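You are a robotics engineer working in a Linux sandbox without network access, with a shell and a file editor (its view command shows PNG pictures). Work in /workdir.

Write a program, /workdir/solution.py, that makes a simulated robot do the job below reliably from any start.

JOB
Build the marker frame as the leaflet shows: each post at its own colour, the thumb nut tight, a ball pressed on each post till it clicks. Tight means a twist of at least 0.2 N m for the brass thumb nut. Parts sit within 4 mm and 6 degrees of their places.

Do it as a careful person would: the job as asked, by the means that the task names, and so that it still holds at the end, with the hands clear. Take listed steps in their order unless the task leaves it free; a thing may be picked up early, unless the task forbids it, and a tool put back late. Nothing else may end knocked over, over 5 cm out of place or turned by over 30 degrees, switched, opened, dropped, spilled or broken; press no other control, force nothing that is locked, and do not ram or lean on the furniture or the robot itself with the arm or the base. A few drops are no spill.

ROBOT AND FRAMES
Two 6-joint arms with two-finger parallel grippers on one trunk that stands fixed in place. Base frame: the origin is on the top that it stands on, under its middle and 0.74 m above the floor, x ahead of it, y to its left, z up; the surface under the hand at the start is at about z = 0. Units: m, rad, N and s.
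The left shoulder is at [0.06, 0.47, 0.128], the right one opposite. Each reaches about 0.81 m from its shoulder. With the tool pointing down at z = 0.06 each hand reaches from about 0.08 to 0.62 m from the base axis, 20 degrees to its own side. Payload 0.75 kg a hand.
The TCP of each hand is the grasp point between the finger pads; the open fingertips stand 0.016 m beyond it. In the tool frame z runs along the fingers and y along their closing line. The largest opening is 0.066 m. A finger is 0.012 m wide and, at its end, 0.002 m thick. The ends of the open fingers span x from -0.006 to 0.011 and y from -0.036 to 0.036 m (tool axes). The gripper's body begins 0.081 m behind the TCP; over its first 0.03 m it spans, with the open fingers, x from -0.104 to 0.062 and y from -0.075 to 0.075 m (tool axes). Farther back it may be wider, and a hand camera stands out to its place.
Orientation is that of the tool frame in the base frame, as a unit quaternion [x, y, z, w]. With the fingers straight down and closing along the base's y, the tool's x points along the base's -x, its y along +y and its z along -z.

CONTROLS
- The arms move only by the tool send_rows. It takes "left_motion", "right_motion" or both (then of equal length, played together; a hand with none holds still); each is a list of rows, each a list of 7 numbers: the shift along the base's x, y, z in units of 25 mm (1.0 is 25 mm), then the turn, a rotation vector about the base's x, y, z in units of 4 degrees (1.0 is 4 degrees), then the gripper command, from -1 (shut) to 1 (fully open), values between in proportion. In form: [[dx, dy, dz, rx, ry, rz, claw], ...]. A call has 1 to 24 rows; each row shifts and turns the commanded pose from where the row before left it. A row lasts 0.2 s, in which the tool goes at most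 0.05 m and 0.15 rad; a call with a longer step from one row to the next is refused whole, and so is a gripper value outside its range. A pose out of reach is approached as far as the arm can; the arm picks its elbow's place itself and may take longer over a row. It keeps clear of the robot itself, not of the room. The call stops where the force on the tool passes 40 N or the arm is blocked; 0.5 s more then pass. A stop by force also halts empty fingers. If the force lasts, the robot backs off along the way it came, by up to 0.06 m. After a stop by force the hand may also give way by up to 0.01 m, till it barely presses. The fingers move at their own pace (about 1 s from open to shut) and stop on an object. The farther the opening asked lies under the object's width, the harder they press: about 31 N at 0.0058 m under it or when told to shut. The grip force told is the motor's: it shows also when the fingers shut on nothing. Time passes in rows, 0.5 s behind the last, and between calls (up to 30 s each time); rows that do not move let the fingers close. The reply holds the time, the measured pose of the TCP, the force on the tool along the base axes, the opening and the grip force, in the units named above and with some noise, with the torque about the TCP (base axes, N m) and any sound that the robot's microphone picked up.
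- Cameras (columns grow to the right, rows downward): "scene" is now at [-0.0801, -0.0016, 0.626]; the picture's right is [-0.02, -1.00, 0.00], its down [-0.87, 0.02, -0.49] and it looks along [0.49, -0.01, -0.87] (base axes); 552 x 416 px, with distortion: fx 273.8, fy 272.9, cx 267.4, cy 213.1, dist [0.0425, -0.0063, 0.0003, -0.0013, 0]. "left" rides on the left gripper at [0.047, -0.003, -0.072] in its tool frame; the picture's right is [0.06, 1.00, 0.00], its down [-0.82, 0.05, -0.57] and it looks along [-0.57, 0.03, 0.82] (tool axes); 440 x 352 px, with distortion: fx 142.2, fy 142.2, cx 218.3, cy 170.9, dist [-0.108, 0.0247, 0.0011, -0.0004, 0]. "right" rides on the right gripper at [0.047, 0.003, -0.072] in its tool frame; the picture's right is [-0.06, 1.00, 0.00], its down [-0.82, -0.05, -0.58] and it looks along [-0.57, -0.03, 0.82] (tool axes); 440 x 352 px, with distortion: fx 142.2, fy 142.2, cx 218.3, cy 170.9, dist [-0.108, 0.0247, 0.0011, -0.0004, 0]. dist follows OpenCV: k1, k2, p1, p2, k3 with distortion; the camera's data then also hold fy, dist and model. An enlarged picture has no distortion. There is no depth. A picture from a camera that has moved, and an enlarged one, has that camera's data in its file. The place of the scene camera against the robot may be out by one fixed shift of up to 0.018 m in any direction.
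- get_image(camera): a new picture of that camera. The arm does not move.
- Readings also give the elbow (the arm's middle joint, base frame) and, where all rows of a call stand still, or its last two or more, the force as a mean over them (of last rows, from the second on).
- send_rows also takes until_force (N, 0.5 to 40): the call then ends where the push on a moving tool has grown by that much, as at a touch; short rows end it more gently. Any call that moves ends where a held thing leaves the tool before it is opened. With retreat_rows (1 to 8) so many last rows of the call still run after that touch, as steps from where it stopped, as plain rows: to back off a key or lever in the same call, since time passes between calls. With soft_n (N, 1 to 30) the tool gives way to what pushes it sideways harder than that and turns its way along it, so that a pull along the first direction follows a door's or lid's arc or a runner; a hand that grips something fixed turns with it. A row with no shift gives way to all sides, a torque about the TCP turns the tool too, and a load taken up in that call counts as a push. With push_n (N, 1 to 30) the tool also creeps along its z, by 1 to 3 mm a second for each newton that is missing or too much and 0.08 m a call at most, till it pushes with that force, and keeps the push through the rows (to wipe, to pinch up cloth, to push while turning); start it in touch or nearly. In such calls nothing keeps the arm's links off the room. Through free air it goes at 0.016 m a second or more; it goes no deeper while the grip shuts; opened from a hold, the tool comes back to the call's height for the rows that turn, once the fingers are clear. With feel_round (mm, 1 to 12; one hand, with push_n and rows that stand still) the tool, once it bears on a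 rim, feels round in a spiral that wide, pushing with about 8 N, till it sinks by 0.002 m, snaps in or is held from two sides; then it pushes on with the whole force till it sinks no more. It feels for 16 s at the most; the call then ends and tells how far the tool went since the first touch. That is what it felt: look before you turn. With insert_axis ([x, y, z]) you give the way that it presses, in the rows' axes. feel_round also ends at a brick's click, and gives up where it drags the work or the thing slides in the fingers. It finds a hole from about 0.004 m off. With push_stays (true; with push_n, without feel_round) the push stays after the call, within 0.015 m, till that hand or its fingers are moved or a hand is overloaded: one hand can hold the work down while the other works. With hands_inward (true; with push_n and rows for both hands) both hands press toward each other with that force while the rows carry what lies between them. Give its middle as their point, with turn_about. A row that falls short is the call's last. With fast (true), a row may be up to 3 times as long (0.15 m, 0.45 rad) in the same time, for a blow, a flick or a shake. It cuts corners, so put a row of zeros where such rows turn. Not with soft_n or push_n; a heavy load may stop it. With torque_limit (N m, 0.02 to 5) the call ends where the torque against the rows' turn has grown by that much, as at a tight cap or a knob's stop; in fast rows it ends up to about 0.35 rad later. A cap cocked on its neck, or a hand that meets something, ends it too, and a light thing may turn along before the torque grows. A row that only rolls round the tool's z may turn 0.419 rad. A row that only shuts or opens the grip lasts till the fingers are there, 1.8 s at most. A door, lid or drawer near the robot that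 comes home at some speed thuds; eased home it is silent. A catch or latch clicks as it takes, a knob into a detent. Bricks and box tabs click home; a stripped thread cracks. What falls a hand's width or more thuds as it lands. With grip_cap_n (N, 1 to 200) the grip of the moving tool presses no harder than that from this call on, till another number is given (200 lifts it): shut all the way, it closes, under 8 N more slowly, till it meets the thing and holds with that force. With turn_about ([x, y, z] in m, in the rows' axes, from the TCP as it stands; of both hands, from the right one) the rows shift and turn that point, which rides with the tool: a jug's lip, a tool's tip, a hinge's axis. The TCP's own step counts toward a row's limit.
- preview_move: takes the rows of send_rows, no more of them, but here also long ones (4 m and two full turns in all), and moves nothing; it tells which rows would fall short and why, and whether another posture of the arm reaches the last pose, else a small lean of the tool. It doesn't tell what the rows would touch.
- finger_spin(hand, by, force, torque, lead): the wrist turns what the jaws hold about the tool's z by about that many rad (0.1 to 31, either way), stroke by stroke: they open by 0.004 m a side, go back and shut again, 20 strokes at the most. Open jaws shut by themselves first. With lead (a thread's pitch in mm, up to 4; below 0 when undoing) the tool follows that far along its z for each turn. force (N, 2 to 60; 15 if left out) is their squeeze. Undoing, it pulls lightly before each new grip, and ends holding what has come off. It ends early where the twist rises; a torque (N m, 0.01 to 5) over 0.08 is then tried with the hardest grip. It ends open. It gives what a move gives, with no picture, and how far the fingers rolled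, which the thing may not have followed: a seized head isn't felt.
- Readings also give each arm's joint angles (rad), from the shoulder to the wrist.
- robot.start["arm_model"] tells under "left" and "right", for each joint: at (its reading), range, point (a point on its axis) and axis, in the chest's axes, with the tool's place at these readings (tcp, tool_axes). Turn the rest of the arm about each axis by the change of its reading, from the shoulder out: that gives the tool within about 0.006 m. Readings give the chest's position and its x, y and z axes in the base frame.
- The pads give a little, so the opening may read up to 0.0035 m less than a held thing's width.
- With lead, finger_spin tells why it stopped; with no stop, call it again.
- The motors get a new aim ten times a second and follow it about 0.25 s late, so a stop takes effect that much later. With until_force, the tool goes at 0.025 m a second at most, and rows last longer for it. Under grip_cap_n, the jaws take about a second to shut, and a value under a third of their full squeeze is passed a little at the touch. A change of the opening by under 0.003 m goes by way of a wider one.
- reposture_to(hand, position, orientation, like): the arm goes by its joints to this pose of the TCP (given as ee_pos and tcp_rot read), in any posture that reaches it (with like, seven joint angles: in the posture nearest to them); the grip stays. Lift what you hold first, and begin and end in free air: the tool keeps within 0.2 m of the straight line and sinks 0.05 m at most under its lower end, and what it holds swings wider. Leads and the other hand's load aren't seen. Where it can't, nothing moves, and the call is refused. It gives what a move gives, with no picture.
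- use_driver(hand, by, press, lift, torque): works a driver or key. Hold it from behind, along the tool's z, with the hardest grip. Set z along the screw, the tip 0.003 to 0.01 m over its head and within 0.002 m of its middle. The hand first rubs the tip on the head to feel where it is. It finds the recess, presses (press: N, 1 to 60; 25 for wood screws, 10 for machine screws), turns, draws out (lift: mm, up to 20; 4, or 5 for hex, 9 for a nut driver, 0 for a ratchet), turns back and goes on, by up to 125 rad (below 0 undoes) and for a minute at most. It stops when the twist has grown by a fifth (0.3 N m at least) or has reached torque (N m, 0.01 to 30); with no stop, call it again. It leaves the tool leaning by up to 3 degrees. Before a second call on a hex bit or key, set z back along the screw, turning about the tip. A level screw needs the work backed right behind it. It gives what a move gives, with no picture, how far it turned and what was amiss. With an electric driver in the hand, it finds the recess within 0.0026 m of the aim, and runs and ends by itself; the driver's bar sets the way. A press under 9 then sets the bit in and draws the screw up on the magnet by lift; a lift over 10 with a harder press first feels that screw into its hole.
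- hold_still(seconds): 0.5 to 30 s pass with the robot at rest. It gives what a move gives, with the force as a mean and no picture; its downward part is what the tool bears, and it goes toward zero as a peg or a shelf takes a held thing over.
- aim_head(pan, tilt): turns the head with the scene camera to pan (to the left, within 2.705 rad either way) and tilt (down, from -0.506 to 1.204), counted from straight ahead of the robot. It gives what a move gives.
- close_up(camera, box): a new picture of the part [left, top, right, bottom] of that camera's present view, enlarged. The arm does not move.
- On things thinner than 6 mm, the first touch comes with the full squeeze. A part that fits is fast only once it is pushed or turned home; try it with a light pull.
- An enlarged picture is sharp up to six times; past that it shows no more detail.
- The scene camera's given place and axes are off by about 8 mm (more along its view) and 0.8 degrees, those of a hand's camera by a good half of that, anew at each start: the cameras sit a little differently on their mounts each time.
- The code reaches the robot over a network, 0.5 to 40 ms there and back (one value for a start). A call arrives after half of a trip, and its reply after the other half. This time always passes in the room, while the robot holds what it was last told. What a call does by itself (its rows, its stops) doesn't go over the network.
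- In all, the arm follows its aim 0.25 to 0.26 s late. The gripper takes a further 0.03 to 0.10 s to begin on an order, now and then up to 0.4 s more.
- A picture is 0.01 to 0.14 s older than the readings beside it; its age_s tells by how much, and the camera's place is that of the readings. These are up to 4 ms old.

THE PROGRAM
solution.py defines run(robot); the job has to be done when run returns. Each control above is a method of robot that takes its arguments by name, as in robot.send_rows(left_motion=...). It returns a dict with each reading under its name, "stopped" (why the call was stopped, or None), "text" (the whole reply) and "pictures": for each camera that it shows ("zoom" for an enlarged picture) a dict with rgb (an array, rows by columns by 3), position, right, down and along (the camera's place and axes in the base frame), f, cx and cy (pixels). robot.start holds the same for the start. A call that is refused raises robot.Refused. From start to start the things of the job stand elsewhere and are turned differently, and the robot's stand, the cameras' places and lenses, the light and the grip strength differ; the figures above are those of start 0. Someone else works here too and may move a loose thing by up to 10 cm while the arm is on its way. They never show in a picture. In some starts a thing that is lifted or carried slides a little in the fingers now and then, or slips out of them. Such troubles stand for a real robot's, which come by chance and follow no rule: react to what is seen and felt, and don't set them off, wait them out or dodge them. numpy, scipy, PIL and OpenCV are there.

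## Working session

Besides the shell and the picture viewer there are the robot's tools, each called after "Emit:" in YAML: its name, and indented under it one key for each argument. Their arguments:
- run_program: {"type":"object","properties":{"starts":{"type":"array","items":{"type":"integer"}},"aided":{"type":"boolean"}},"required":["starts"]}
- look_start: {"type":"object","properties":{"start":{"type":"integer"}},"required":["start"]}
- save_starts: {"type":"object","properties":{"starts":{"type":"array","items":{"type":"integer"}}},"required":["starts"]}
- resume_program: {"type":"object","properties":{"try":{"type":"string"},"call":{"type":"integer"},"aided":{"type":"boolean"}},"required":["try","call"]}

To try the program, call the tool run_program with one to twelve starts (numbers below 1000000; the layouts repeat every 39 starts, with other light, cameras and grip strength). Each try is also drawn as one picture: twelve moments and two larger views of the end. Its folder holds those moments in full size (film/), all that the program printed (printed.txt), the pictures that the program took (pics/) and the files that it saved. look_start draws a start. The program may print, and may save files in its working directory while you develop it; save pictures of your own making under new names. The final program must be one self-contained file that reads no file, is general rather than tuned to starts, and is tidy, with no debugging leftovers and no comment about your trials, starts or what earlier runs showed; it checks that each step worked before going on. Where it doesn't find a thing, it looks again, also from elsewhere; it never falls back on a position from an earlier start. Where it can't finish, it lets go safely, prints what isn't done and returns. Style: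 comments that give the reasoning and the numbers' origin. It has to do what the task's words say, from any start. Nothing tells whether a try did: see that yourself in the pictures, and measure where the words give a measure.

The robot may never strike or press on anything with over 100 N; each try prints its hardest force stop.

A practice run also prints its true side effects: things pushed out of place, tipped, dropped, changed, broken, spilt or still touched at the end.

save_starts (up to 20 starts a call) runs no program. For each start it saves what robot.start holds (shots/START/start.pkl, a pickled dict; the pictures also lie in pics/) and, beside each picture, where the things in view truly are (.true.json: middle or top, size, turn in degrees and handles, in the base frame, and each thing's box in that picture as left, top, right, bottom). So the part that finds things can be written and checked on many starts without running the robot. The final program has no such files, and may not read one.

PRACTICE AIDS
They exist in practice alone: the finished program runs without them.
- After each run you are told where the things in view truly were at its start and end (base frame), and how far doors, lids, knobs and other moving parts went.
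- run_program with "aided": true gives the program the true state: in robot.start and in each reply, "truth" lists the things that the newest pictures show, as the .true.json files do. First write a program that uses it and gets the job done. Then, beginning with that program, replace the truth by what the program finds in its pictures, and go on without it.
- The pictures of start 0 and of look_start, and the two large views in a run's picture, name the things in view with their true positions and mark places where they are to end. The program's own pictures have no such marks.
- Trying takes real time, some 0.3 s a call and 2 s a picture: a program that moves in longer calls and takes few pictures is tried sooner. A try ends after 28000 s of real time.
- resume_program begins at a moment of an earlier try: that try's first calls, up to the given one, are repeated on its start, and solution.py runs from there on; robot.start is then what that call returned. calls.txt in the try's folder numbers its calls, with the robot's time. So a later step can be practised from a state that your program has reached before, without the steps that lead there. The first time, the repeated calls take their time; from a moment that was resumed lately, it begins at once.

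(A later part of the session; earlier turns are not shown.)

```bash
cd /workdir && cat src/g_survey.py src/f_calibration.py src/z_main.py
```

```text
# ---------------------------------------------------------- finding the things

SHARP = 1000  # focal length of the head's panorama: about 0.7 mm a pixel on the table
UPRIGHT = 0.1  # parts mostly stand upright: another way must fit better by this share


def within_reach(points):
    return (np.abs(points[..., 0] - 0.24) < 0.33) & (np.abs(points[..., 1]) < 0.72)


class Head:
    def __init__(self, robot):
        self.robot, self.gains = robot, 1.0

    def aim(self, pan):
        self.robot.aim_head(pan=pan, tilt=1.13)  # sees from the mast's foot to past the arms' reach
        self.picture = self.robot.get_image(camera="scene")["pictures"]["scene"]
        self.camera = View(self.picture)

    def tiles(self):
        size = self.camera.size
        pixels = np.mgrid[0:size[0]:60j, 0:size[1]:60j].reshape(2, -1).T
        pixels = pixels[within_reach(self.camera.at_height(pixels, 0))]
        low, span = pixels.min(0), np.ptp(pixels, axis=0)
        counts = np.int32(span / size * SHARP / self.camera.focal + 0.7)
        for cell in np.ndindex(*counts):
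            corners = low + (cell + np.array([[0], [1]])) * span / counts
            if np.all((pixels > corners[0]) & (pixels < corners[1]), axis=1).any():
                box = np.clip(corners + [[-4], [4]], 0, size).astype(int).ravel().tolist()
                yield self.robot.close_up(camera="scene", box=box)["pictures"]["zoom"]

    def look(self):
        """The table in one sharp picture, pieced together from close-ups."""
        zoom = SHARP / self.camera.focal[0]
        size, middle = np.int32(self.camera.size * zoom), self.camera.middle * zoom
        rgb = np.zeros((size[1], size[0], 3), np.uint8)
        for tile in self.tiles():
            scale = SHARP / tile["f"]
            shift = middle - 0.5 - scale * (np.array([tile["cx"], tile["cy"]]) - 0.5)
            cv2.warpAffine(np.uint8(tile["rgb"]), np.c_[scale * np.eye(2), shift], tuple(size), rgb,
                           cv2.INTER_LINEAR, cv2.BORDER_TRANSPARENT)
        view = View({**self.picture, "rgb": rgb, "f": SHARP, "fy": SHARP, "cx": middle[0],
                     "cy": middle[1], "dist": np.zeros(5)}, self.gains)
        view.frame = self.camera.frame
        return view


def white_balance(view, plate):
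    """The gains under which the plate's white arrow has no colour cast."""
    arrow = apply(plate.frame, cloud((-68, -46), (-4, 4), (14.6, 14.6), 2))
    white = np.median(view.sample(view.project(arrow)), axis=0)
    return np.clip(white.mean() / (white + 1e-3), 0.85, 1.15)


def silhouette(view, things, but=()):
    """The pixels that the things cover, but for some solids, with 3 mm to spare."""
    mask = np.zeros(view.rgb.shape[:2], np.uint8)
    for thing in things:
        for solid in thing.solids:
            if solid not in but:
                hull = cv2.convexHull(np.int32(view.project(apply(thing.frame, solid.corners))))
                cv2.fillConvexPoly(mask, hull, 1)
                cv2.polylines(mask, [hull], True, 1, int(6 * MM / view.pixel_size(thing.place)) + 1)
    return mask > 0


def opened(mask, radius, regrown=None):
    """What is left of a mask where a disc of that radius fits into it."""
    core = cv2.distanceTransform(np.uint8(mask), cv2.DIST_L2, 5) > radius
    return cv2.distanceTransform(np.uint8(~core), cv2.DIST_L2, 5) <= (regrown or radius)


def blobs(mask, least):
    """The pixels of each patch of a mask with at least so many, largest first."""
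    count, labels, stats, _ = cv2.connectedComponentsWithStats(np.uint8(mask))
    for label in sorted(range(1, count), key=lambda label: -stats[label, 4]):
        x, y, width, height, area = stats[label]
        if area >= least:
            yield np.argwhere(labels[y:y + height, x:x + width] == label)[:, ::-1] + [x, y]


def rests(kind):
    """A part in all the ways that it can rest at the origin, upright first."""
    return [part(kind, pose(turn=rot(EZ * yaw) @ rot(EY * angle * DEG))).resting(np.zeros(3))
            for angle in RESTS[kind]
            for yaw in (YAWS[::1 if kind in POST_LENGTHS else 2] if angle % 180 else [0])]


def least_support(thing):
    """The share of its outline that has to show; a ball's shaded side melts into the mat."""
    return 0.4 if thing.kind == "ball" else 0.55


class Survey:
    """One view of the table from above, sorted by colour."""

    def __init__(self, view):
        self.view = view
        self.per_mm = MM / view.pixel_size(view.at_height(view.middle, 0))
        self.cells = view.project(Relief.ground())
        # The mat is the commonest colour; shadows change its brightness but not its tint.
        seen = view.inside(self.cells) & within_reach(Relief.ground())
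        mat = np.median(view.sample(self.cells)[seen], axis=0)
        self.light = view.rgb.mean(2) / mat.mean()
        tint = view.rgb / (self.light[..., None] + 1e-3)
        alike = (norm(tint - mat) < 0.65 * norm(mat - mat.mean())) & (self.light > 0.25)
        _, labels, stats, _ = cv2.connectedComponentsWithStats(np.uint8(alike), connectivity=4)
        self.mat = alike & (stats[labels, 4] > (50 * self.per_mm) ** 2)

    def mask(self, colour):
        mask = (likeness(colour, self.view.rgb) > 0.4) & ~self.mat
        if colour == "grey":  # half a ball's width sorts out rims, pins and blurred edges
            return opened(mask & (self.light > 0.6), 5 * self.per_mm)
        return opened(mask, 1.2 * self.per_mm)

    def blobs(self, mask, least=60):
        """Patches of at least so many square mm; the smallest, a short post, shows 200."""
        return [blob for blob in blobs(mask, least * self.per_mm ** 2)
                if within_reach(self.view.at_height(blob.mean(0), 0.02))]

    def by_marks(self, thing, known, reach, doubt):
        """Finds the plate or the bar, from red and yellow patches as far apart as its own."""
        red, yellow = (next(solid.centre for solid in thing.solids if solid.colour == paint)
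                       for paint in ("red", "yellow"))
        spots = [[self.view.at_height(blob.mean(0), red[2]) for blob in
                  self.blobs(self.mask(paint) & ~silhouette(self.view, known[:1]))]
                 for paint in ("red", "yellow")]
        guesses = []
        for a, b in itertools.product(*spots):
            if abs(norm(a - b) - norm(red - yellow)) < reach * MM:
                yaw = np.arctan2(*(a - b)[1::-1]) - np.arctan2(*(red - yellow)[1::-1])
                guesses += [thing.at(pose((a + b - turn @ (red + yellow)) / 2, turn))
                            for turn in (rot(EZ * (yaw + off * DEG)) for off in (-5, 0, 5))]
        if guesses:
            fit = locate([self.view], guesses, reach, 3, doubt, known)
            fit = Fit([self.view], fit.thing, doubt, known)
            if fit.support > 0.5:
                return fit.thing
        return None

    def boards(self):
        """The wooden rack (0.18 m long) and tray (0.21 m) that the parts come on."""
        ground = Relief.ground() + EZ * (RACK_TOP + TRAY_TOP) / 2 * MM
        hue, saturation, value = cv2.split(
            cv2.cvtColor(self.view.sample(self.view.project(ground)), cv2.COLOR_RGB2HSV))
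        wood = (np.abs(hue - 40) < 18) & (np.abs(saturation - 0.3) < 0.17) & within_reach(ground)
        wood &= value > 0.85 * np.median(value[within_reach(ground)])
        wood = ~opened(~opened(wood, 1.5), 4)  # closes the gaps that the posts cut
        for cells in blobs(wood, 0.015 / Relief.CELL ** 2):
            middle, size, angle = cv2.minAreaRect(np.float32(cells[:, ::-1]))
            x, y = np.array(size) * Relief.CELL / MM / 2
            if max(x, y) < 120:
                kind, top = ("rack", RACK_TOP) if max(x, y) < 98 else ("tray", TRAY_TOP)
                place = np.r_[np.array(middle) * Relief.CELL + Relief.CORNER, 0]
                yield Thing(kind, [box("wood", (-x, x), (-y, y), (0, top))],
                            pose(place, rot(EZ * angle * DEG)))

    def strange(self, known):
        return ~self.mat & ~silhouette(self.view, known)

    def clutter(self, known):
        """Heights for whatever else is there. Nothing is taken to be steeper than the
        leaflet on its stand, which rises 3 mm for each mm that it covers."""
        strange = cv2.remap(np.uint8(self.strange(known)), np.float32(self.cells), None,
                            cv2.INTER_NEAREST, borderValue=1)
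        depth = cv2.distanceTransform(np.uint8(opened(strange, 3)), cv2.DIST_L2, 5) * Relief.CELL
        return np.minimum(3 * depth, 0.3)

    def parts(self, known, floors):
        """The small parts that account for patches of their colours which nothing known does."""
        # The leaflet and the furniture have such patches too, but well within something bulky.
        found, bulky = [], opened(self.strange(known), 20 * self.per_mm, 36 * self.per_mm)
        for colour, kinds in (("red", ["red"]), ("blue", ["blue"]), ("green", ["level"]),
                              ("brass", ["yellow", "nut"]), ("grey", ["ball"])):
            mask = self.mask(colour)
            mask &= ~silhouette(self.view, known + found, but=[floor.solids[0] for floor in floors])
            least = 220 if colour == "grey" else 60  # grey is common: half a ball has to show
            patches = self.blobs(mask, least)
            while patches:
                patch = patches.pop(0)
                if bulky[patch[:, 1], patch[:, 0]].mean() > 0.9:
                    continue
                fit = self.explain(patch, kinds, floors, known + found)
                rest = np.zeros_like(mask)
                rest[patch[:, 1], patch[:, 0]] = True
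                rest &= ~silhouette(self.view, [fit.thing])
                if fit.support > least_support(fit.thing) and rest.sum() < 0.65 * len(patch):
                    found.append(fit.thing)
                    patches = self.blobs(rest, least) + patches
        return found

    def explain(self, blob, kinds, floors, known):
        """The best fit to a patch among all the ways that those kinds of part can rest."""
        reach, fits = min(0.6 * norm(blob - blob.mean(0)).max() / self.per_mm + 2, 30), []
        for kind in kinds:
            guesses = [self.grounded(thing, blob.mean(0), floors) for thing in rests(kind)]
            if kind in POST_LENGTHS:
                # In one view, a post in the rack looks like one that lies pointing away.
                fit = locate([self.view], guesses[:1], reach, 2, doubts(2, 1, 2, 1), known)
                if fit.support > least_support(fit.thing) and fit.thing.place[2] > 2 * MM:
                    return fit
            fits.append(locate([self.view], guesses, reach, 2, doubts(2, 1, 3, 6), known, favour=UPRIGHT))
        return max(fits, key=lambda fit: fit.merit)

    def grounded(self, thing, pixel, floors):
        """The thing with its middle on a pixel's ray, resting on the highest floor that is there."""
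        middle = apply(thing.frame, thing.solids[0].centre)
        for floor in sorted(floors, key=lambda floor: -floor.top):
            racked = floor.kind == "rack" and thing.kind in POST_LENGTHS and not tilt(thing.frame)
            spot = self.view.at_height(pixel, floor.top - racked * RACK_HOLES * MM + middle[2])
            if floor.hit(spot + EZ, -EZ[None])[0] < np.inf:
                return thing.at(shifted(thing.frame, spot - middle))
        return thing.at(shifted(thing.frame, self.view.at_height(pixel, middle[2]) - middle))


class Table:
    """All that is known of the things on the table."""

    def __init__(self, body):
        self.body, self.plate, self.built, self.skew = body, None, [], 0.0
        self.boards, self.loose = [], []
        self.clutter = np.zeros(Relief.SHAPE, np.float32)

    def seat(self, step):
        """A part's pose on the plate. The bar has some play, and takes along all that is on it."""
        return pose(turn=rot(EZ * self.skew * (step.seat[2] >= HEAD_TOP * MM))) @ pose(step.seat)

    def site(self, but=None):
        """The plate with all that is built on it, as one thing."""
        added = [Placed(solid, self.seat(step))
                 for step in self.built if step is not but for solid in SOLIDS[step.kind]]
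        return Thing("plate", SOLIDS["plate"] + added, self.plate)

    def seated(self, step, proud=0.0):
        return part(step.kind, self.plate @ self.seat(step) @ pose(EZ * proud))

    def take_back(self, step):
        self.built = [other for other in self.built if other is not step]
        self.skew *= step.kind != "bar"

    def things(self, but=None):
        site = [] if self.plate is None else [self.site()]
        return [thing for thing in site + self.boards + self.loose + self.body if thing is not but]

    def relief(self, but=None):
        return Relief(self.things(but), self.clutter)

    def update(self, view):
        """Takes in the head's view: checks what was known, and finds what was not."""
        survey, doubt = Survey(view), doubts(3, 0.5, 0.2, 2)
        fit = Fit([view], self.site().at(flat(self.plate)), doubt)
        site = fit.thing if fit.support > 0.5 else survey.by_marks(fit.thing, [], 42, doubt)
        if not site:
            raise Setback("the plate is not to be seen")
        self.plate, self.boards = flat(site.frame), list(survey.boards())
        self.loose = [thing for thing in self.loose if
                      locate([view], [thing], 4, 2, doubts(1.5, 1, 2, 2), self.things(thing)).support
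                      > least_support(thing)]
        self.discover(survey)
        self.clutter = survey.clutter(self.things())

    def discover(self, survey):
        if not any(known.kind == "bar" for known in self.loose + self.built):
            bar = survey.by_marks(part("bar", pose()), self.things(), 24, doubts(4, 8, 6, 3))
            self.loose += [bar] if bar else []
        deck = Thing("deck", SOLIDS["plate"][:1], self.plate)
        self.loose += survey.parts(self.things(), [deck, *self.boards])


# ---------------------------------------------------------------- calibration

def finger_shot(arm):
    arm.camera.frame = arm.told_mount
    view = close_up(arm.robot, arm.side, arm.camera, CUBE * [25, 52, 20] * MM, 1.0)
    view.frame = arm.told_mount
    return view


def find_mount(arm, shots):
    """Where the camera sits on the hand, from how it sees the fingertips.

    In the mean of shots from several poses the fingers stand out from any background.
    """
    view, hand = copy.copy(shots[0]), fingers(arm.width)
    view.rgb = np.mean([shot.rgb for shot in shots], axis=0)
    for reach, step in ((18, 2), (3, 0.75)):
        _, hand = seek(view, hand, reach, step, axes=view.frame[:3, :3].T)
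    fit = Fit([view], hand, doubts(1.5, 1.5, 0.4, 0.4))
    if fit.support < 0.7:
        raise Setback(f"the {arm.side} camera does not make out its fingers")
    return inv(fit.thing.frame) @ arm.told_mount


def viewpoints(arm, target):
    """Four different postures from which the hand points at a target, 0.2 m or more up."""
    way = (target - arm.shoulder) * [1, 1, 0]
    ahead, far = unit(way), min(norm(way) - 0.06, 0.52)
    for reach, aside, height, spin in ((far - 0.04, 0, 0.19, 0),
                                       (far, 0.09, 0.2, 50), (far, -0.09, 0.2, -50),
                                       (np.clip(far - 0.2, 0.22, 0.4), 0, 0.26, 0)):
        place = arm.shoulder * [1, 1, 0] + reach * ahead + aside * np.cross(EZ, ahead) + height * EZ
        tool = pointing_down(place, np.arctan2(way[1], way[0]) - spin * DEG)
        yield turned(tool, 0.85 * swing(-EZ, unit(target - place)), place)


def calibrate(sightings, mounts, plate):
    """Finds the joint offsets, camera mounts and plate pose that explain all sightings.

    A sighting is (arm, read joints, the plate's pose in the camera's frame). The
    plate lies flat on the table, which ties down the heights and the tilts.
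    Returns the plate's pose, and by how much each sighting still misses it.
    """
    arms = list(mounts)
    # How far each unknown may be off: the plate's x, y and heading as the head
    # saw it, then per arm six joints and the mount as the fingertips gave it.
    scale = np.r_[12 * MM, 12 * MM, DEG, np.tile(np.r_[[2 * DEG] * 6, doubts(0.3, 0.3, 0.4, 0.4)], len(arms))]

    def misfit(state):
        shift, spin, rest = np.split(state * scale, [2, 3])
        frame = nudged(plate, np.r_[shift, 0, 0, 0, spin])
        for arm, (offsets, mount) in zip(arms, rest.reshape(-1, 2, 6)):
            arm.offsets, arm.mount = offsets, nudged(pose(), mount) @ mounts[arm]
        misses = np.array([gap(frame, arm.forward(joints + arm.offsets) @ arm.mount @ seen)
                           for arm, joints, seen in sightings])
        return np.r_[state, np.ravel(misses / doubts(0.5, 0.5, 0.2, 0.15))], frame, norm(misses[:, :3])

    state = least_squares(lambda state: misfit(state)[0], np.zeros(len(scale)), loss="soft_l1", f_scale=3).x
    return misfit(state)[1:]


def run(robot):
    job = Job(robot)
    try:
        job.build()
    finally:
        job.wind_up()
```

```bash
cd /workdir && cat src/b_models.py src/c_vision.py; cat dev/hook.py dev/tail_run.py dev/mk.sh
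```

```text
# ------------------------------------------------------------------ the parts
# Sizes in mm, measured by fitting these same models to close-ups. Each part's
# z is up in the finished frame. The plate's x points away from its arrow.

PLATE_TOP, SOCKET_DEPTH, HEAD_TOP, BAR_THICKNESS, STUD_TOP = 14, 18, 84, 12, 109
PLATE_SOCKETS = [("red", (-75, 48)), ("blue", (0, 48)), ("yellow", (75, -48)),
                 ("blue", (-75, -48)), (None, (75, 48)), (None, (0, -48))]
BAR_SOCKETS = [("yellow", (-58.2, 0)), ("red", (95.8, 0))]
RING_AT = (62, 0)
THREAD = 6  # the nut slides down the stud's tip to this height over the bar; the pitch is 1 mm
POST_LENGTHS = {"yellow": 45, "blue": 65, "red": 85}  # up to the shoulder under the pin
PIN_LENGTH, BALL_RADIUS, STEM_END = 7, 12.5, 17.5

SOLIDS = {
    "plate": [
        box("dark", (-95, 95), (-68, 68), (3.9, 13)),  # on feet; its edges are rounded
        *(Cylinder("light", 10.37, 13, PLATE_TOP + SOCKET_DEPTH, at, "cap")
          for _, at in PLATE_SOCKETS),
        *(Cylinder(paint, 17.5, 13, 14.35, at, "cap") for paint, at in PLATE_SOCKETS if paint),
        slab("light", [(-82.65, 0), (-39.8, -20.35), (-39.8, 20.35)], 13, 14.6, "cap"),
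        Cylinder("light", 15.5, 13, 18.7, RING_AT, "cap"),
        box("light", (-10, 10), (-10, 10), (13, 78), None),
        box("light", (-21.75, 35.9), (-11.9, 11.9), (77, HEAD_TOP - 0.25), "cap"),
        box("light", (-5, 5), (-5, 5), (HEAD_TOP, HEAD_TOP + 10), None),
        Cylinder("light", 3, HEAD_TOP, STUD_TOP, traced=None)],
    "bar": [
        box("dark", (-71, 108.4), (-11.9, 11.9), (0, BAR_THICKNESS)),
        box("hole", (-5.75, 5.75), (-5.75, 5.75), (6, BAR_THICKNESS + 0.05), "cap"),
        *(Cylinder(paint, 10.3, BAR_THICKNESS, BAR_THICKNESS + SOCKET_DEPTH, at)
          for paint, at in BAR_SOCKETS)],
    "level": [Cylinder("green", 11.9, 0.5, 17.5), Cylinder("light", 3, 17, 18.1, traced="cap")],
    "nut": [Cylinder("brass", 13, 4, 14, bore=3.4), Cylinder("shiny", 7.9, 0, 4, traced="wall", bore=3.4)],
    "ball": [Sphere("grey", BALL_RADIUS), Cylinder("black", 7, -STEM_END, -10.4)],
    **{paint: [Cylinder(paint, 5, 0, length),
               Cylinder("shiny", 2.5, length, length + PIN_LENGTH)]
       for paint, length in POST_LENGTHS.items()},
}


def part(kind, frame):
    return Thing(kind, SOLIDS[kind], frame)


def fingers(opening):
    """Both fingers in the tool's frame: a tapering tip on a thick shank."""
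    solids, half = [], opening / 2 / MM
    for side in (1, -1):
        def section(x, y, z):
            return [(x[i], side * (half + y[j]), z) for i, j in ((0, 0), (1, 0), (1, 1), (0, 1))]
        waist = section((-13.35, 14.46), (3.17, 16.46), -16)
        solids += [Prism("dark", section((-1.72, 8.32), (-0.08, 1.5), 16), waist),
                   Prism("dark", waist, section((-26, 26), (3.17, 22), -50), None)]
    return Thing("fingers", solids, pose())


def robot_body(shoulders):
    """The head's mast, which leans back, and the arms' bases."""
    square = np.array([(26, 26, 80), (-26, 26, 80), (-26, -26, 80), (26, -26, 80)])
    mast = [Cylinder("light", 52, 0, 30), box("dark", (-36, 36), (-36, 36), (30, 80)),
            Prism("dark", square, square + (-90, 0, 320))]
    base = [Cylinder("dark", 112, 0, 20), Cylinder("dark", 65, 20, 150)]
    return [Thing("mast", mast, pose()),
            *(Thing("base", base, pose(shoulder * [1, 1, 0])) for shoulder in shoulders)]


# The tilts, in degrees, at which a loose part can rest. A ball stays put at any
# tilt from where its stem touches the table.
RESTS = {"level": (0, 90, 180), "nut": (0, 90, 180), "ball": (0, 72, 100, 125, 150, 180),
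         "bar": (0,), **{paint: (0, 90) for paint in POST_LENGTHS}}
RACK_TOP, RACK_HOLES, TRAY_TOP = 18, 14, 10

# A part's width across the jaws and the spots in its frame at which it may be
# pinched (mm), and the hand's lean that gives the camera the best sight of it.
Grip = collections.namedtuple("Grip", "width spots lean")
GRIPS = {"level": Grip(24, [(0, 0, 14), (0, 0, 9)], 10),
         "ball": Grip(25, [(0, 0, 0)], 20),
         "nut": Grip(26, [(0, 0, 9), (0, 0, 6)], 0),
         "bar": Grip(24, [(x, 0, 8) for x in (19, 44, -6, 66, -28)], 5),  # it balances at 19
         **{paint: Grip(10, [(0, 0, 32)], 10) for paint in POST_LENGTHS}}

Step = collections.namedtuple("Step", "name kind seat depth")


def leaflet():
    """The steps in the leaflet's order: the part, its seat on the plate, and how deep it goes in."""
    def step(name, kind, at, height, depth):
        return Step(name, kind, np.array([*at, height]) * MM, depth * MM)

    def posts_and_balls(where, sockets, floor):
        names = [f"{paint} post at ({x:.0f}, {y:.0f}) mm on the {where}" for paint, (x, y) in sockets]
        for name, (paint, at) in zip(names, sockets):
            yield step(name, paint, at, floor, SOCKET_DEPTH)
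        for name, (paint, at) in zip(names, sockets):
            yield step("ball on the " + name, "ball", at,
                       floor + POST_LENGTHS[paint] + STEM_END, PIN_LENGTH)

    bar_top = HEAD_TOP + BAR_THICKNESS
    return [step("bubble level", "level", RING_AT, PLATE_TOP, 4.7),
            *posts_and_balls("plate", PLATE_SOCKETS[:4], PLATE_TOP),
            step("cross bar", "bar", (0, 0), HEAD_TOP, STUD_TOP - HEAD_TOP),
            step("thumb nut", "nut", (0, 0), bar_top, STUD_TOP - bar_top),
            *posts_and_balls("bar", BAR_SOCKETS[::-1], bar_top)]


# ------------------------------------------------------------------- pictures

def ramp(value, zero, one):
    return np.clip((value - zero) / (one - zero), 0, 1)


# Hue, its tolerance (degrees), and the saturations over which a pixel goes from
# "not this paint" to "this paint". Bare wood shares the hue of yellow and
# brass but stays under a saturation of 0.42.
PAINTS = {"red": (0, 22, 0.25, 0.5), "blue": (222, 25, 0.2, 0.45), "yellow": (47, 18, 0.42, 0.62),
          "brass": (41, 20, 0.42, 0.62), "green": (100, 28, 0.3, 0.5)}


def likeness(colour, rgb, tinge=0.0):
    """From 0 to 1: how much white-balanced pixels look like the named surface.

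    Paint seen at a grazing angle mirrors its surroundings and keeps only a
    tinge of its hue; `tinge` is the weight with which that counts as well.
    """
    shape = rgb.shape[:-1]
    hsv = cv2.cvtColor(np.float32(rgb).reshape(-1, 1, 3), cv2.COLOR_RGB2HSV)
    hue, saturation, value = (hsv[:, 0, i].reshape(shape) for i in range(3))
    saturation = saturation * value / (value + 6)  # near black, grain alone gives colour
    if colour in PAINTS:
        middle, tolerance, low, high = PAINTS[colour]
        off = np.abs((hue - middle + 180) % 360 - 180)
        glare = 0.4 * tinge * (colour == "green") * ramp(saturation, 0.04, 0.1)  # on the level's glass
        return (ramp(off, tolerance, 0.6 * tolerance) * (ramp(saturation, low, high) + glare)
                + tinge * saturation * np.cos(off * DEG))
    if colour in ("grey", "neutral"):
        # Grey picks up a bluish cast in the shade, while the mat is only faintly green.
        weight = np.interp(hue, (50, 100, 160, 210, 290, 340), (1, 1.7, 1.7, 0.5, 0.5, 1))
        return ramp(saturation * weight, 0.24, 0.05) * (ramp(value, 40, 75) if colour == "grey" else 1)
    lightness = ramp(np.log(value + 10), np.log(15), np.log(265))
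    return lightness if colour == "light" else 1 - lightness


class View:
    """A picture, its lens, and the pose of its camera (x right, y down, z along)."""

    def __init__(self, picture, gains=1.0):
        self.rgb = cv2.GaussianBlur(np.float32(picture["rgb"] * gains), (0, 0), 0.7)
        self.size = np.array(self.rgb.shape[1::-1])
        self.focal = np.array([picture["f"], picture.get("fy", picture["f"])])
        self.middle = np.array([picture["cx"], picture["cy"]]) - 0.5  # told from the corner
        self.lens = np.array(picture.get("dist", np.zeros(5)), float)
        axes = np.array([picture["right"], picture["down"], picture["along"]]).T
        self.frame = pose(picture["position"], Rotation.from_matrix(axes).as_matrix())
        self.riders = []  # what moves with the camera and blocks its sight, in its frame

    @property
    def eye(self):
        return self.frame[:3, 3]

    def project(self, points):
        local = (points - self.eye) @ self.frame[:3, :3]
        plane = np.clip(local[..., :2] / np.maximum(local[..., 2:], 1e-4), -4, 4)
        if self.lens.any():
            k1, k2, p1, p2, k3 = self.lens
            x, y = plane[..., 0], plane[..., 1]
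            r2 = x * x + y * y
            radial = 1 + r2 * (k1 + r2 * (k2 + r2 * k3))
            plane = np.stack([x * radial + 2 * p1 * x * y + p2 * (r2 + 2 * x * x),
                             y * radial + 2 * p2 * x * y + p1 * (r2 + 2 * y * y)], -1)
        return plane * self.focal + self.middle

    def rays(self, pixels):
        plane = (np.asarray(pixels, float) - self.middle) / self.focal
        plane = cv2.undistortPoints(plane.reshape(-1, 1, 2), np.eye(3), self.lens).reshape(plane.shape)
        return unit(np.concatenate([plane, np.ones_like(plane[..., :1])], -1)) @ self.frame[:3, :3].T

    def at_height(self, pixels, height):
        rays = self.rays(pixels)
        return self.eye + rays * ((height - self.eye[2]) / np.minimum(rays[..., 2:], -1e-3))

    def pixel_size(self, point):
        return max((point - self.eye) @ self.frame[:3, 2], 0.03) / self.focal[0]

    def inside(self, pixels, margin=0):
        return np.all((pixels >= margin) & (pixels <= self.size - 1 - margin), axis=-1)

    def sample(self, pixels):
        pixels = np.float32(pixels)
        grid = pixels.reshape(-1, pixels.shape[-2], 2)
        rgb = cv2.remap(self.rgb, grid, None, cv2.INTER_LINEAR, borderMode=cv2.BORDER_REPLICATE)
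        return rgb.reshape(*pixels.shape[:-1], 3)

    def unhidden(self, points, things):
        rays, reach = unit(points - self.eye), norm(points - self.eye)
        clear = np.ones(len(points), bool)
        for thing in [*things, *(rider.at(self.frame @ rider.frame) for rider in self.riders)]:
            clear &= thing.hit(self.eye, rays) > reach - 0.8 * MM
        return clear


# ------------------------------------------------------ fitting models to edges

class Outline:
    """The edges of a thing that a view should show, sampled every few pixels."""

    def __init__(self, view, thing, others=(), spacing=4):
        self.view = view
        rows, colours = [np.zeros((0, 9))], []
        eye = apply(inv(thing.frame), view.eye)
        for solid in thing.solids:
            step = spacing * view.pixel_size(apply(thing.frame, solid.centre))
            for colour, edge in solid.edges(eye, step) if solid.traced else ():
                rows.append(carried(thing.frame, edge))
                colours += [colour] * len(edge)
        points, along, out = np.hsplit(np.vstack(rows), 3)
        pixels = view.project(points)
        normals = unit(view.project(points + 1e-4 * along) - pixels)[:, ::-1] * [1, -1]
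        normals *= np.sign(np.sum(normals * (view.project(points + 1e-4 * out) - pixels), 1))[:, None]
        keep = view.inside(pixels, 3) & view.unhidden(points + 1e-4 * out, [thing, *others])
        self.points, self.pixels, self.normals = points[keep], pixels[keep], normals[keep]
        self.colours = np.array(colours, str)[keep]

    def search(self, reach):
        """Rates every pixel up to `reach` along each normal as that point's edge."""
        side = 3  # pixels from an edge at which its two sides are judged
        self.steps = np.arange(-reach, reach + 1)
        steps = np.arange(-reach - side, reach + side + 1)
        strip = self.pixels[:, None] + steps[:, None] * self.normals[:, None]
        across = (self.normals[:, ::-1] * [1.2, -1.2])[:, None]
        rgb = sum(self.view.sample(strip + k * across) for k in (-1, 0, 1)) / 3
        slope = norm(rgb[:, 2:] - rgb[:, :-2])
        before, here, after = (slope[:, side - 1 + k:][:, :len(self.steps)] for k in (-1, 0, 1))
        self.offsets = self.steps + np.clip(
            0.5 * (after - before) / np.maximum(2 * here - before - after, 1e-3), -0.5, 0.5)
        self.rating = (here >= before) * (here >= after) * ramp(here, 2.5, 6) * here / (here + 12)
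        self.rating *= np.maximum(self.contrast(rgb[:, :-2 * side], rgb[:, 2 * side:]), 0)
        # Black before something dark shows no edge, which says nothing either way.
        self.telling = (self.colours != "black") | (rgb[:, [reach, reach + 2 * side]].max((1, 2)) > 60)

    def contrast(self, inner, outer):
        """From -1 to 1: how much more the inner side has the colour of each point's solid."""
        falls = np.zeros(inner.shape[:2])
        for colour in set(self.colours):
            mine = self.colours == colour
            on, off = inner[mine], outer[mine]
            if colour == "grey" and self.view.riders:  # in a hand's shadow, grey can be all but black
                colour = "neutral"
            change = norm(on - off) / (norm(on + off) + 20)  # to lighter or to darker
            fall = likeness(colour, on, 1) - likeness(colour, off, 1)
            fall /= 0.4 if colour in PAINTS else 0.15
            falls[mine] = {"shiny": 8 * change - 0.25,
                           "neutral": np.maximum(5 * change - 0.25, fall),
                           "black": fall - 1}.get(colour, fall)  # black is darker than a shadow
        return np.clip(falls - 0.05, -1, 1)

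    def match(self, moved, spread):
        """For points shifted by `moved` pixels: the nearest good edges and their ratings."""
        rating = self.rating * np.exp(-0.5 * ((self.offsets - moved[:, None]) / spread) ** 2)
        best = np.arange(len(moved)), rating.argmax(1)
        return self.offsets[best], rating[best]

    def slopes(self, about):
        """Pixels along the normals for each shift, and each turn about a point."""
        arms = self.points - about
        moves = [np.broadcast_to(e, arms.shape) for e in np.eye(3)]
        moves += [np.cross(e, arms) for e in np.eye(3)]
        pixels = self.view.project(self.points + 1e-6 * np.array(moves))
        return np.sum((pixels - self.pixels) * self.normals, -1).T / 1e-6


class Fit:
    """Moves a guess till its edges lie on those in the views.

    `doubt` holds the standard deviations of the guess: three of shift, then
    three of turn. The result is the `thing`, the `count` of edge points that
    found their edge, their share of all (`support`), and a `merit` that also
    charges for the rest, so that different guesses can be compared.
    """

    def __init__(self, views, guess, doubt, others=()):
        state = np.zeros(6)  # in units of the doubt
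        self.thing = guess
        for attempt in range(5):
            self.support, self.count, self.merit = 0.0, 0, -np.inf
            outlines = [Outline(view, self.thing, others) for view in views]
            outlines = [outline for outline in outlines if len(outline.points)]
            if sum(len(outline.points) for outline in outlines) < 8:
                return
            slopes = np.vstack([outline.slopes(self.thing.place) for outline in outlines]) * doubt
            spread = np.clip(np.percentile(norm(slopes), 80), 2, 22) if attempt == 0 else 2.0
            for outline in outlines:
                outline.search(int(2.5 * spread) + 2)
            edges = outlines[0]
            edges.rating = np.vstack([outline.rating for outline in outlines])
            edges.offsets = np.vstack([outline.offsets for outline in outlines])
            # A wide search finds far edges, but can be lured off the right ones nearby.
            step, weights, misses = max(
                (self.settle(edges, slopes, state, spread / part) for part in (1, 2, 4, 8)
                 if spread / part >= 2), key=lambda result: result[1].sum() - 0.2 * norm(result[0]) ** 2)
            state = state + step
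            self.thing = guess.at(nudged(guess.frame, doubt * state))
            found = (weights > 0.08) & (np.abs(misses) < 1.2)
            self.count = found.sum()
            missed = np.sum(~found & np.hstack([outline.telling for outline in outlines]))
            self.support, self.merit = self.count / max(self.count + missed, 8), self.count - 0.7 * missed
            if attempt and np.abs(slopes @ step).max() < 1.0:
                break

    @staticmethod
    def settle(edges, slopes, state, spread):
        """Weighted least squares, looking for edges in an ever narrower band."""
        step = np.zeros(6)
        for width in np.geomspace(1.5 * spread, 1.0, 6 + int(spread)):
            offsets, weights = edges.match(slopes @ step, width)
            weighted = slopes.T * weights / width ** 2
            step = np.linalg.solve(weighted @ slopes + np.eye(6), weighted @ offsets - state)
        return step, weights, offsets - slopes @ step


def doubts(across, along, lean, spin):
    """Standard deviations for Fit from mm across and along z and degrees of lean and spin."""
    return np.array([across * MM, across * MM, along * MM, lean * DEG, lean * DEG, spin * DEG])


def lattice(reach, step, axes=(EX, EY)):
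    """Shifts of up to `reach` mm in steps of `step` mm."""
    ticks = np.arange(-(reach // step), reach // step + 1) * step * MM
    return np.array(list(itertools.product(ticks, repeat=len(axes)))) @ np.array(axes)


def seek(view, thing, reach, step, others=(), axes=(EX, EY)):
    """A coarse search over a lattice of shifts: the best merit, and the thing put there.

    Each outline point adds its contrast less 0.4, so that of two shapes the
    one wins that explains more edges, and one that claims edges in vain loses.
    """
    outline, shifts = Outline(view, thing, others, spacing=6), lattice(reach, step, axes)
    if len(outline.points) < 5:
        return -np.inf, thing
    pixels = view.project(outline.points[:, None] + shifts)
    side = outline.normals[:, None] * max(2.0, 0.8 * step * MM / view.pixel_size(thing.place))
    contrast = outline.contrast(view.sample(pixels - side), view.sample(pixels + side))
    merits = np.sum(contrast - 0.4, axis=0) - 10 * norm(shifts)
    return merits.max(), thing.at(shifted(thing.frame, shifts[merits.argmax()]))


def locate(views, guesses, reach, step, doubt, others=(), axes=(EX, EY), favour=0.0):
    """The best fit that comes of some guesses, each up to `reach` mm off.

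    The first guess is the likeliest: another must beat it by the share `favour` of its points.
    """
    first, *rest = (seek(views[0], guess, reach, step, others, axes) for guess in guesses)
    rest = [found for _, found in sorted(rest, key=lambda found: -found[0])[:4]]
    fits = [Fit(views, start, doubt, others) for start in (guesses[0], first[1], *rest)]
    return max(fits, key=lambda fit: fit.merit + favour * fit.count * (fit in fits[:2]))


import pickle,time,sys,traceback
np.set_printoptions(precision=1,suppress=True,linewidth=200)
U=doubts(1,1,1,1)
NAMES={'bubble level':'level','long red post':'red','marker ball':'ball','brass thumb nut':'nut','cross bar':'bar','medium blue post':'blue','short yellow post':'yellow','marker plate':'plate'}
LOG=open('log.txt','w'); ST={'t':0,'n':0,'calls':0,'depth':0,'truth':None}
def log(*a): print('%4.0f #%d'%(ST['t'],ST['calls']),' '*ST['depth'],*a,file=LOG,flush=True)
def draw(view,things,others=(),scale=2):
    im=cv2.resize(np.uint8(np.clip(view.rgb[:,:,::-1],0,255)),None,fx=scale,fy=scale,interpolation=cv2.INTER_CUBIC)
    for t in things:
        o=Outline(view,t,[x for x in [*things,*others] if x is not t])
        if not len(o.points): continue
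        o.search(4); off,w=o.match(np.zeros(len(o.points)),1.0)
        for p,a,b in zip(o.pixels,off,w):
            cv2.circle(im,tuple(np.int32(np.round(((p+.5)*scale-.5)*16))),16,(0,255,0) if b>.08 and abs(a)<1.2 else (255,0,255),-1,cv2.LINE_AA,4)
    return im
def save(tag,im):
    ST['n']+=1; cv2.imwrite('o%03d_%s.jpg'%(ST['n'],tag),im); return 'o%03d'%ST['n']
def brief(t): return '%s%s t%.0f'%(t.kind,np.int32(np.round(t.place*1000)),tilt(t.frame)/DEG)
def plain(x):
    if isinstance(x,(list,tuple)): return [plain(y) for y in x]
    if isinstance(x,(View,Thing,Cylinder,Sphere,Prism,Placed)): return {'__':type(x).__name__,**{k:(cv2.imencode('.png',np.uint8(np.clip(v+.5,0,255)))[1] if k=='rgb' else plain(v)) for k,v in vars(x).items()}}
    return x
def note(fit,views,guess,others,who,args=None):
    if who in ('take','check_hold','confirm','inspect') and args: pickle.dump(plain(args),open('o%03d_%s.pkl'%(ST['n']+1,who),'wb'))
    if who in ('take','check_hold','sight_seat','confirm','sight_plate','find_mount','inspect','measure_skew'):
        log(who,brief(fit.thing),'sup %.2f n %d'%(fit.support,fit.count),gap(guess.frame,guess.toward(fit.thing.frame).frame if guess.kind not in('plate','fingers') else fit.thing.frame)/U,save(who,np.hstack([draw(v,[fit.thing],others,1.5) for v in views])))
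_Fit,_locate=Fit,locate
def Fit(views,guess,doubt,others=()):
    f=_Fit(views,guess,doubt,others); who=sys._getframe(1).f_code.co_name
    if who in('check_hold','take'): log('same sup %.2f n %d'%(f.support,f.count))
    elif who not in('sight_seat','sight_plate'): note(f,views,guess,others,who)
    return f
def locate(views,guesses,reach,step,doubt,others=(),**k):
    f=_locate(views,guesses,reach,step,doubt,others,**k); note(f,views,guesses[0],others,sys._getframe(1).f_code.co_name,[views,guesses,reach,step,doubt,others,list(k.items())]); return f
class Spy:
    def __init__(s,r): s.r=r; s.start=r.start; s.Refused=r.Refused
    def __getattr__(s,n):
        def f(**k):
            r=getattr(s.r,n)(**k); ST['calls']+=1; ST['t']=r.get('time',ST['t']); ST['truth']=r.get('truth',ST['truth']); ST['last']=r if 'left_ee_pos' in r else ST.get('last'); ST['grip']=max(r.get('left_grasp_force',0),r.get('right_grasp_force',0)) or ST.get('grip')
            extra=[l for l in r['text'].split('\n') if l.startswith(('heard','stopped','felt','feel')) or 'out of reach' in l]
            opt={a:b for a,b in k.items() if not a.endswith('motion') and a!='insert_axis'}
            if n=='send_rows' and (extra or opt):
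                h='left' if 'left_motion' in k else 'right'; log(opt,'F',r[h+'_ft_force'],'T',r[h+'_wrist_torque'],'w',r[h+'_gripper_width'],extra)
            elif extra: log(n,extra)
            return r
        return f
def wrap(cls,name,after=None,before=None):
    g=getattr(cls,name)
    def f(self,*a,**k):
        if before: before(self,*a)
        r=g(self,*a,**k)
        if after: after(self,r,*a)
        return r
    setattr(cls,name,f)
def _upd(t,r,view):
    log('survey',' '.join(brief(x) for x in t.things()[:-3]))
    im=draw(view,t.things()[:-3],(),1); m=np.argwhere(im.any(2)); im=im[m[:,0].min():m[:,0].max()]; log(save('survey',im))
wrap(Table,'update',_upd)
def snapshot(j,*a):
    t=j.table; idx=lambda s:[i for i,x in enumerate(j.steps) if x is s][0]
    pickle.dump(dict(start={k:v for k,v in ST['start'].items() if k not in('pictures','truth','text')},cam={s:{k:v for k,v in p.items() if k!='rgb'} for s,p in [*ST['start']['pictures'].items(),('head',j.head.picture)]},head=(j.head.camera.frame,j.head.gains),plate=t.plate,built=[idx(s) for s in t.built],loose=[(x.kind,x.frame) for x in t.loose],tight=j.tight,skew=t.skew,
      boards=[(b.kind,b.solids[0].corners,b.frame) for b in t.boards],clutter=np.uint8(t.clutter*500),
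      arms=[{**{k:v for k,v in vars(a).items() if k not in('robot','camera','held')},'held':a.held and (a.held.kind,a.held.frame)} for a in j.arms]),open('s%04d.pkl'%ST['calls'],'wb'))
wrap(Job,'advance',None,snapshot)
wrap(Job,'plan',lambda j,m,step:log('PLAN',step.name,m.arm.side,'cost %.1f'%m.cost,brief(m.thing),'lean %.0f'%(np.arctan2(-m.held.axis[0],-m.held.axis[2])/DEG),'via '+brief(m.thing.at(m.rest)) if m.rest is not None else ''))
for _n in('press_home','start_thread'): wrap(Job,_n,lambda j,r,arm,step,*a:log('home',r,gap(arm.load.toward(j.table.seated(step).frame).frame,arm.load.frame)/U),lambda j,arm,step,*a:log('mouth',gap(arm.load.toward(j.table.seated(step).frame).frame,arm.load.frame)/U,arm.upthrust))
wrap(Job,'measure_skew',lambda j,r,*a:log('skew %.1f'%(j.table.skew/DEG)))
wrap(Job,'take',lambda j,r,m:log('held w %.1f'%(m.arm.width*1000),ST.get('grip'),gap(m.held.frame,m.held.toward(m.arm.held.frame).frame)/U))
_calibrate=calibrate
def calibrate(*a):
    r=_calibrate(*a); log('cal',r[1]*1000); return r
wrap(Job,'calibrate',lambda j,r:[log(a.side,a.offsets/DEG,gap(a.told_mount,a.mount)/U,a.gains*100) for a in j.arms])
_print=print
def print(*a,**k):
    _print(*a,**k)
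    if 'file' not in k: log('PRINT',*a)
def run(robot):
    ST['start']=robot.start
    job=resume(robot) if 'SNAP' in globals() else Job(Spy(robot))
    try:
        try: job.build()
        finally: job.wind_up()
    except Exception: log(traceback.format_exc()); print(traceback.format_exc()[-300:])
#!/bin/bash
# usage: mk.sh [tail files]  -> concatenates src into solution.py
cd /workdir
cat src/[a-y]*.py ${@:-src/z_main.py} > solution.py
python3 -c "import ast;ast.parse(open('/workdir/solution.py').read())"
```

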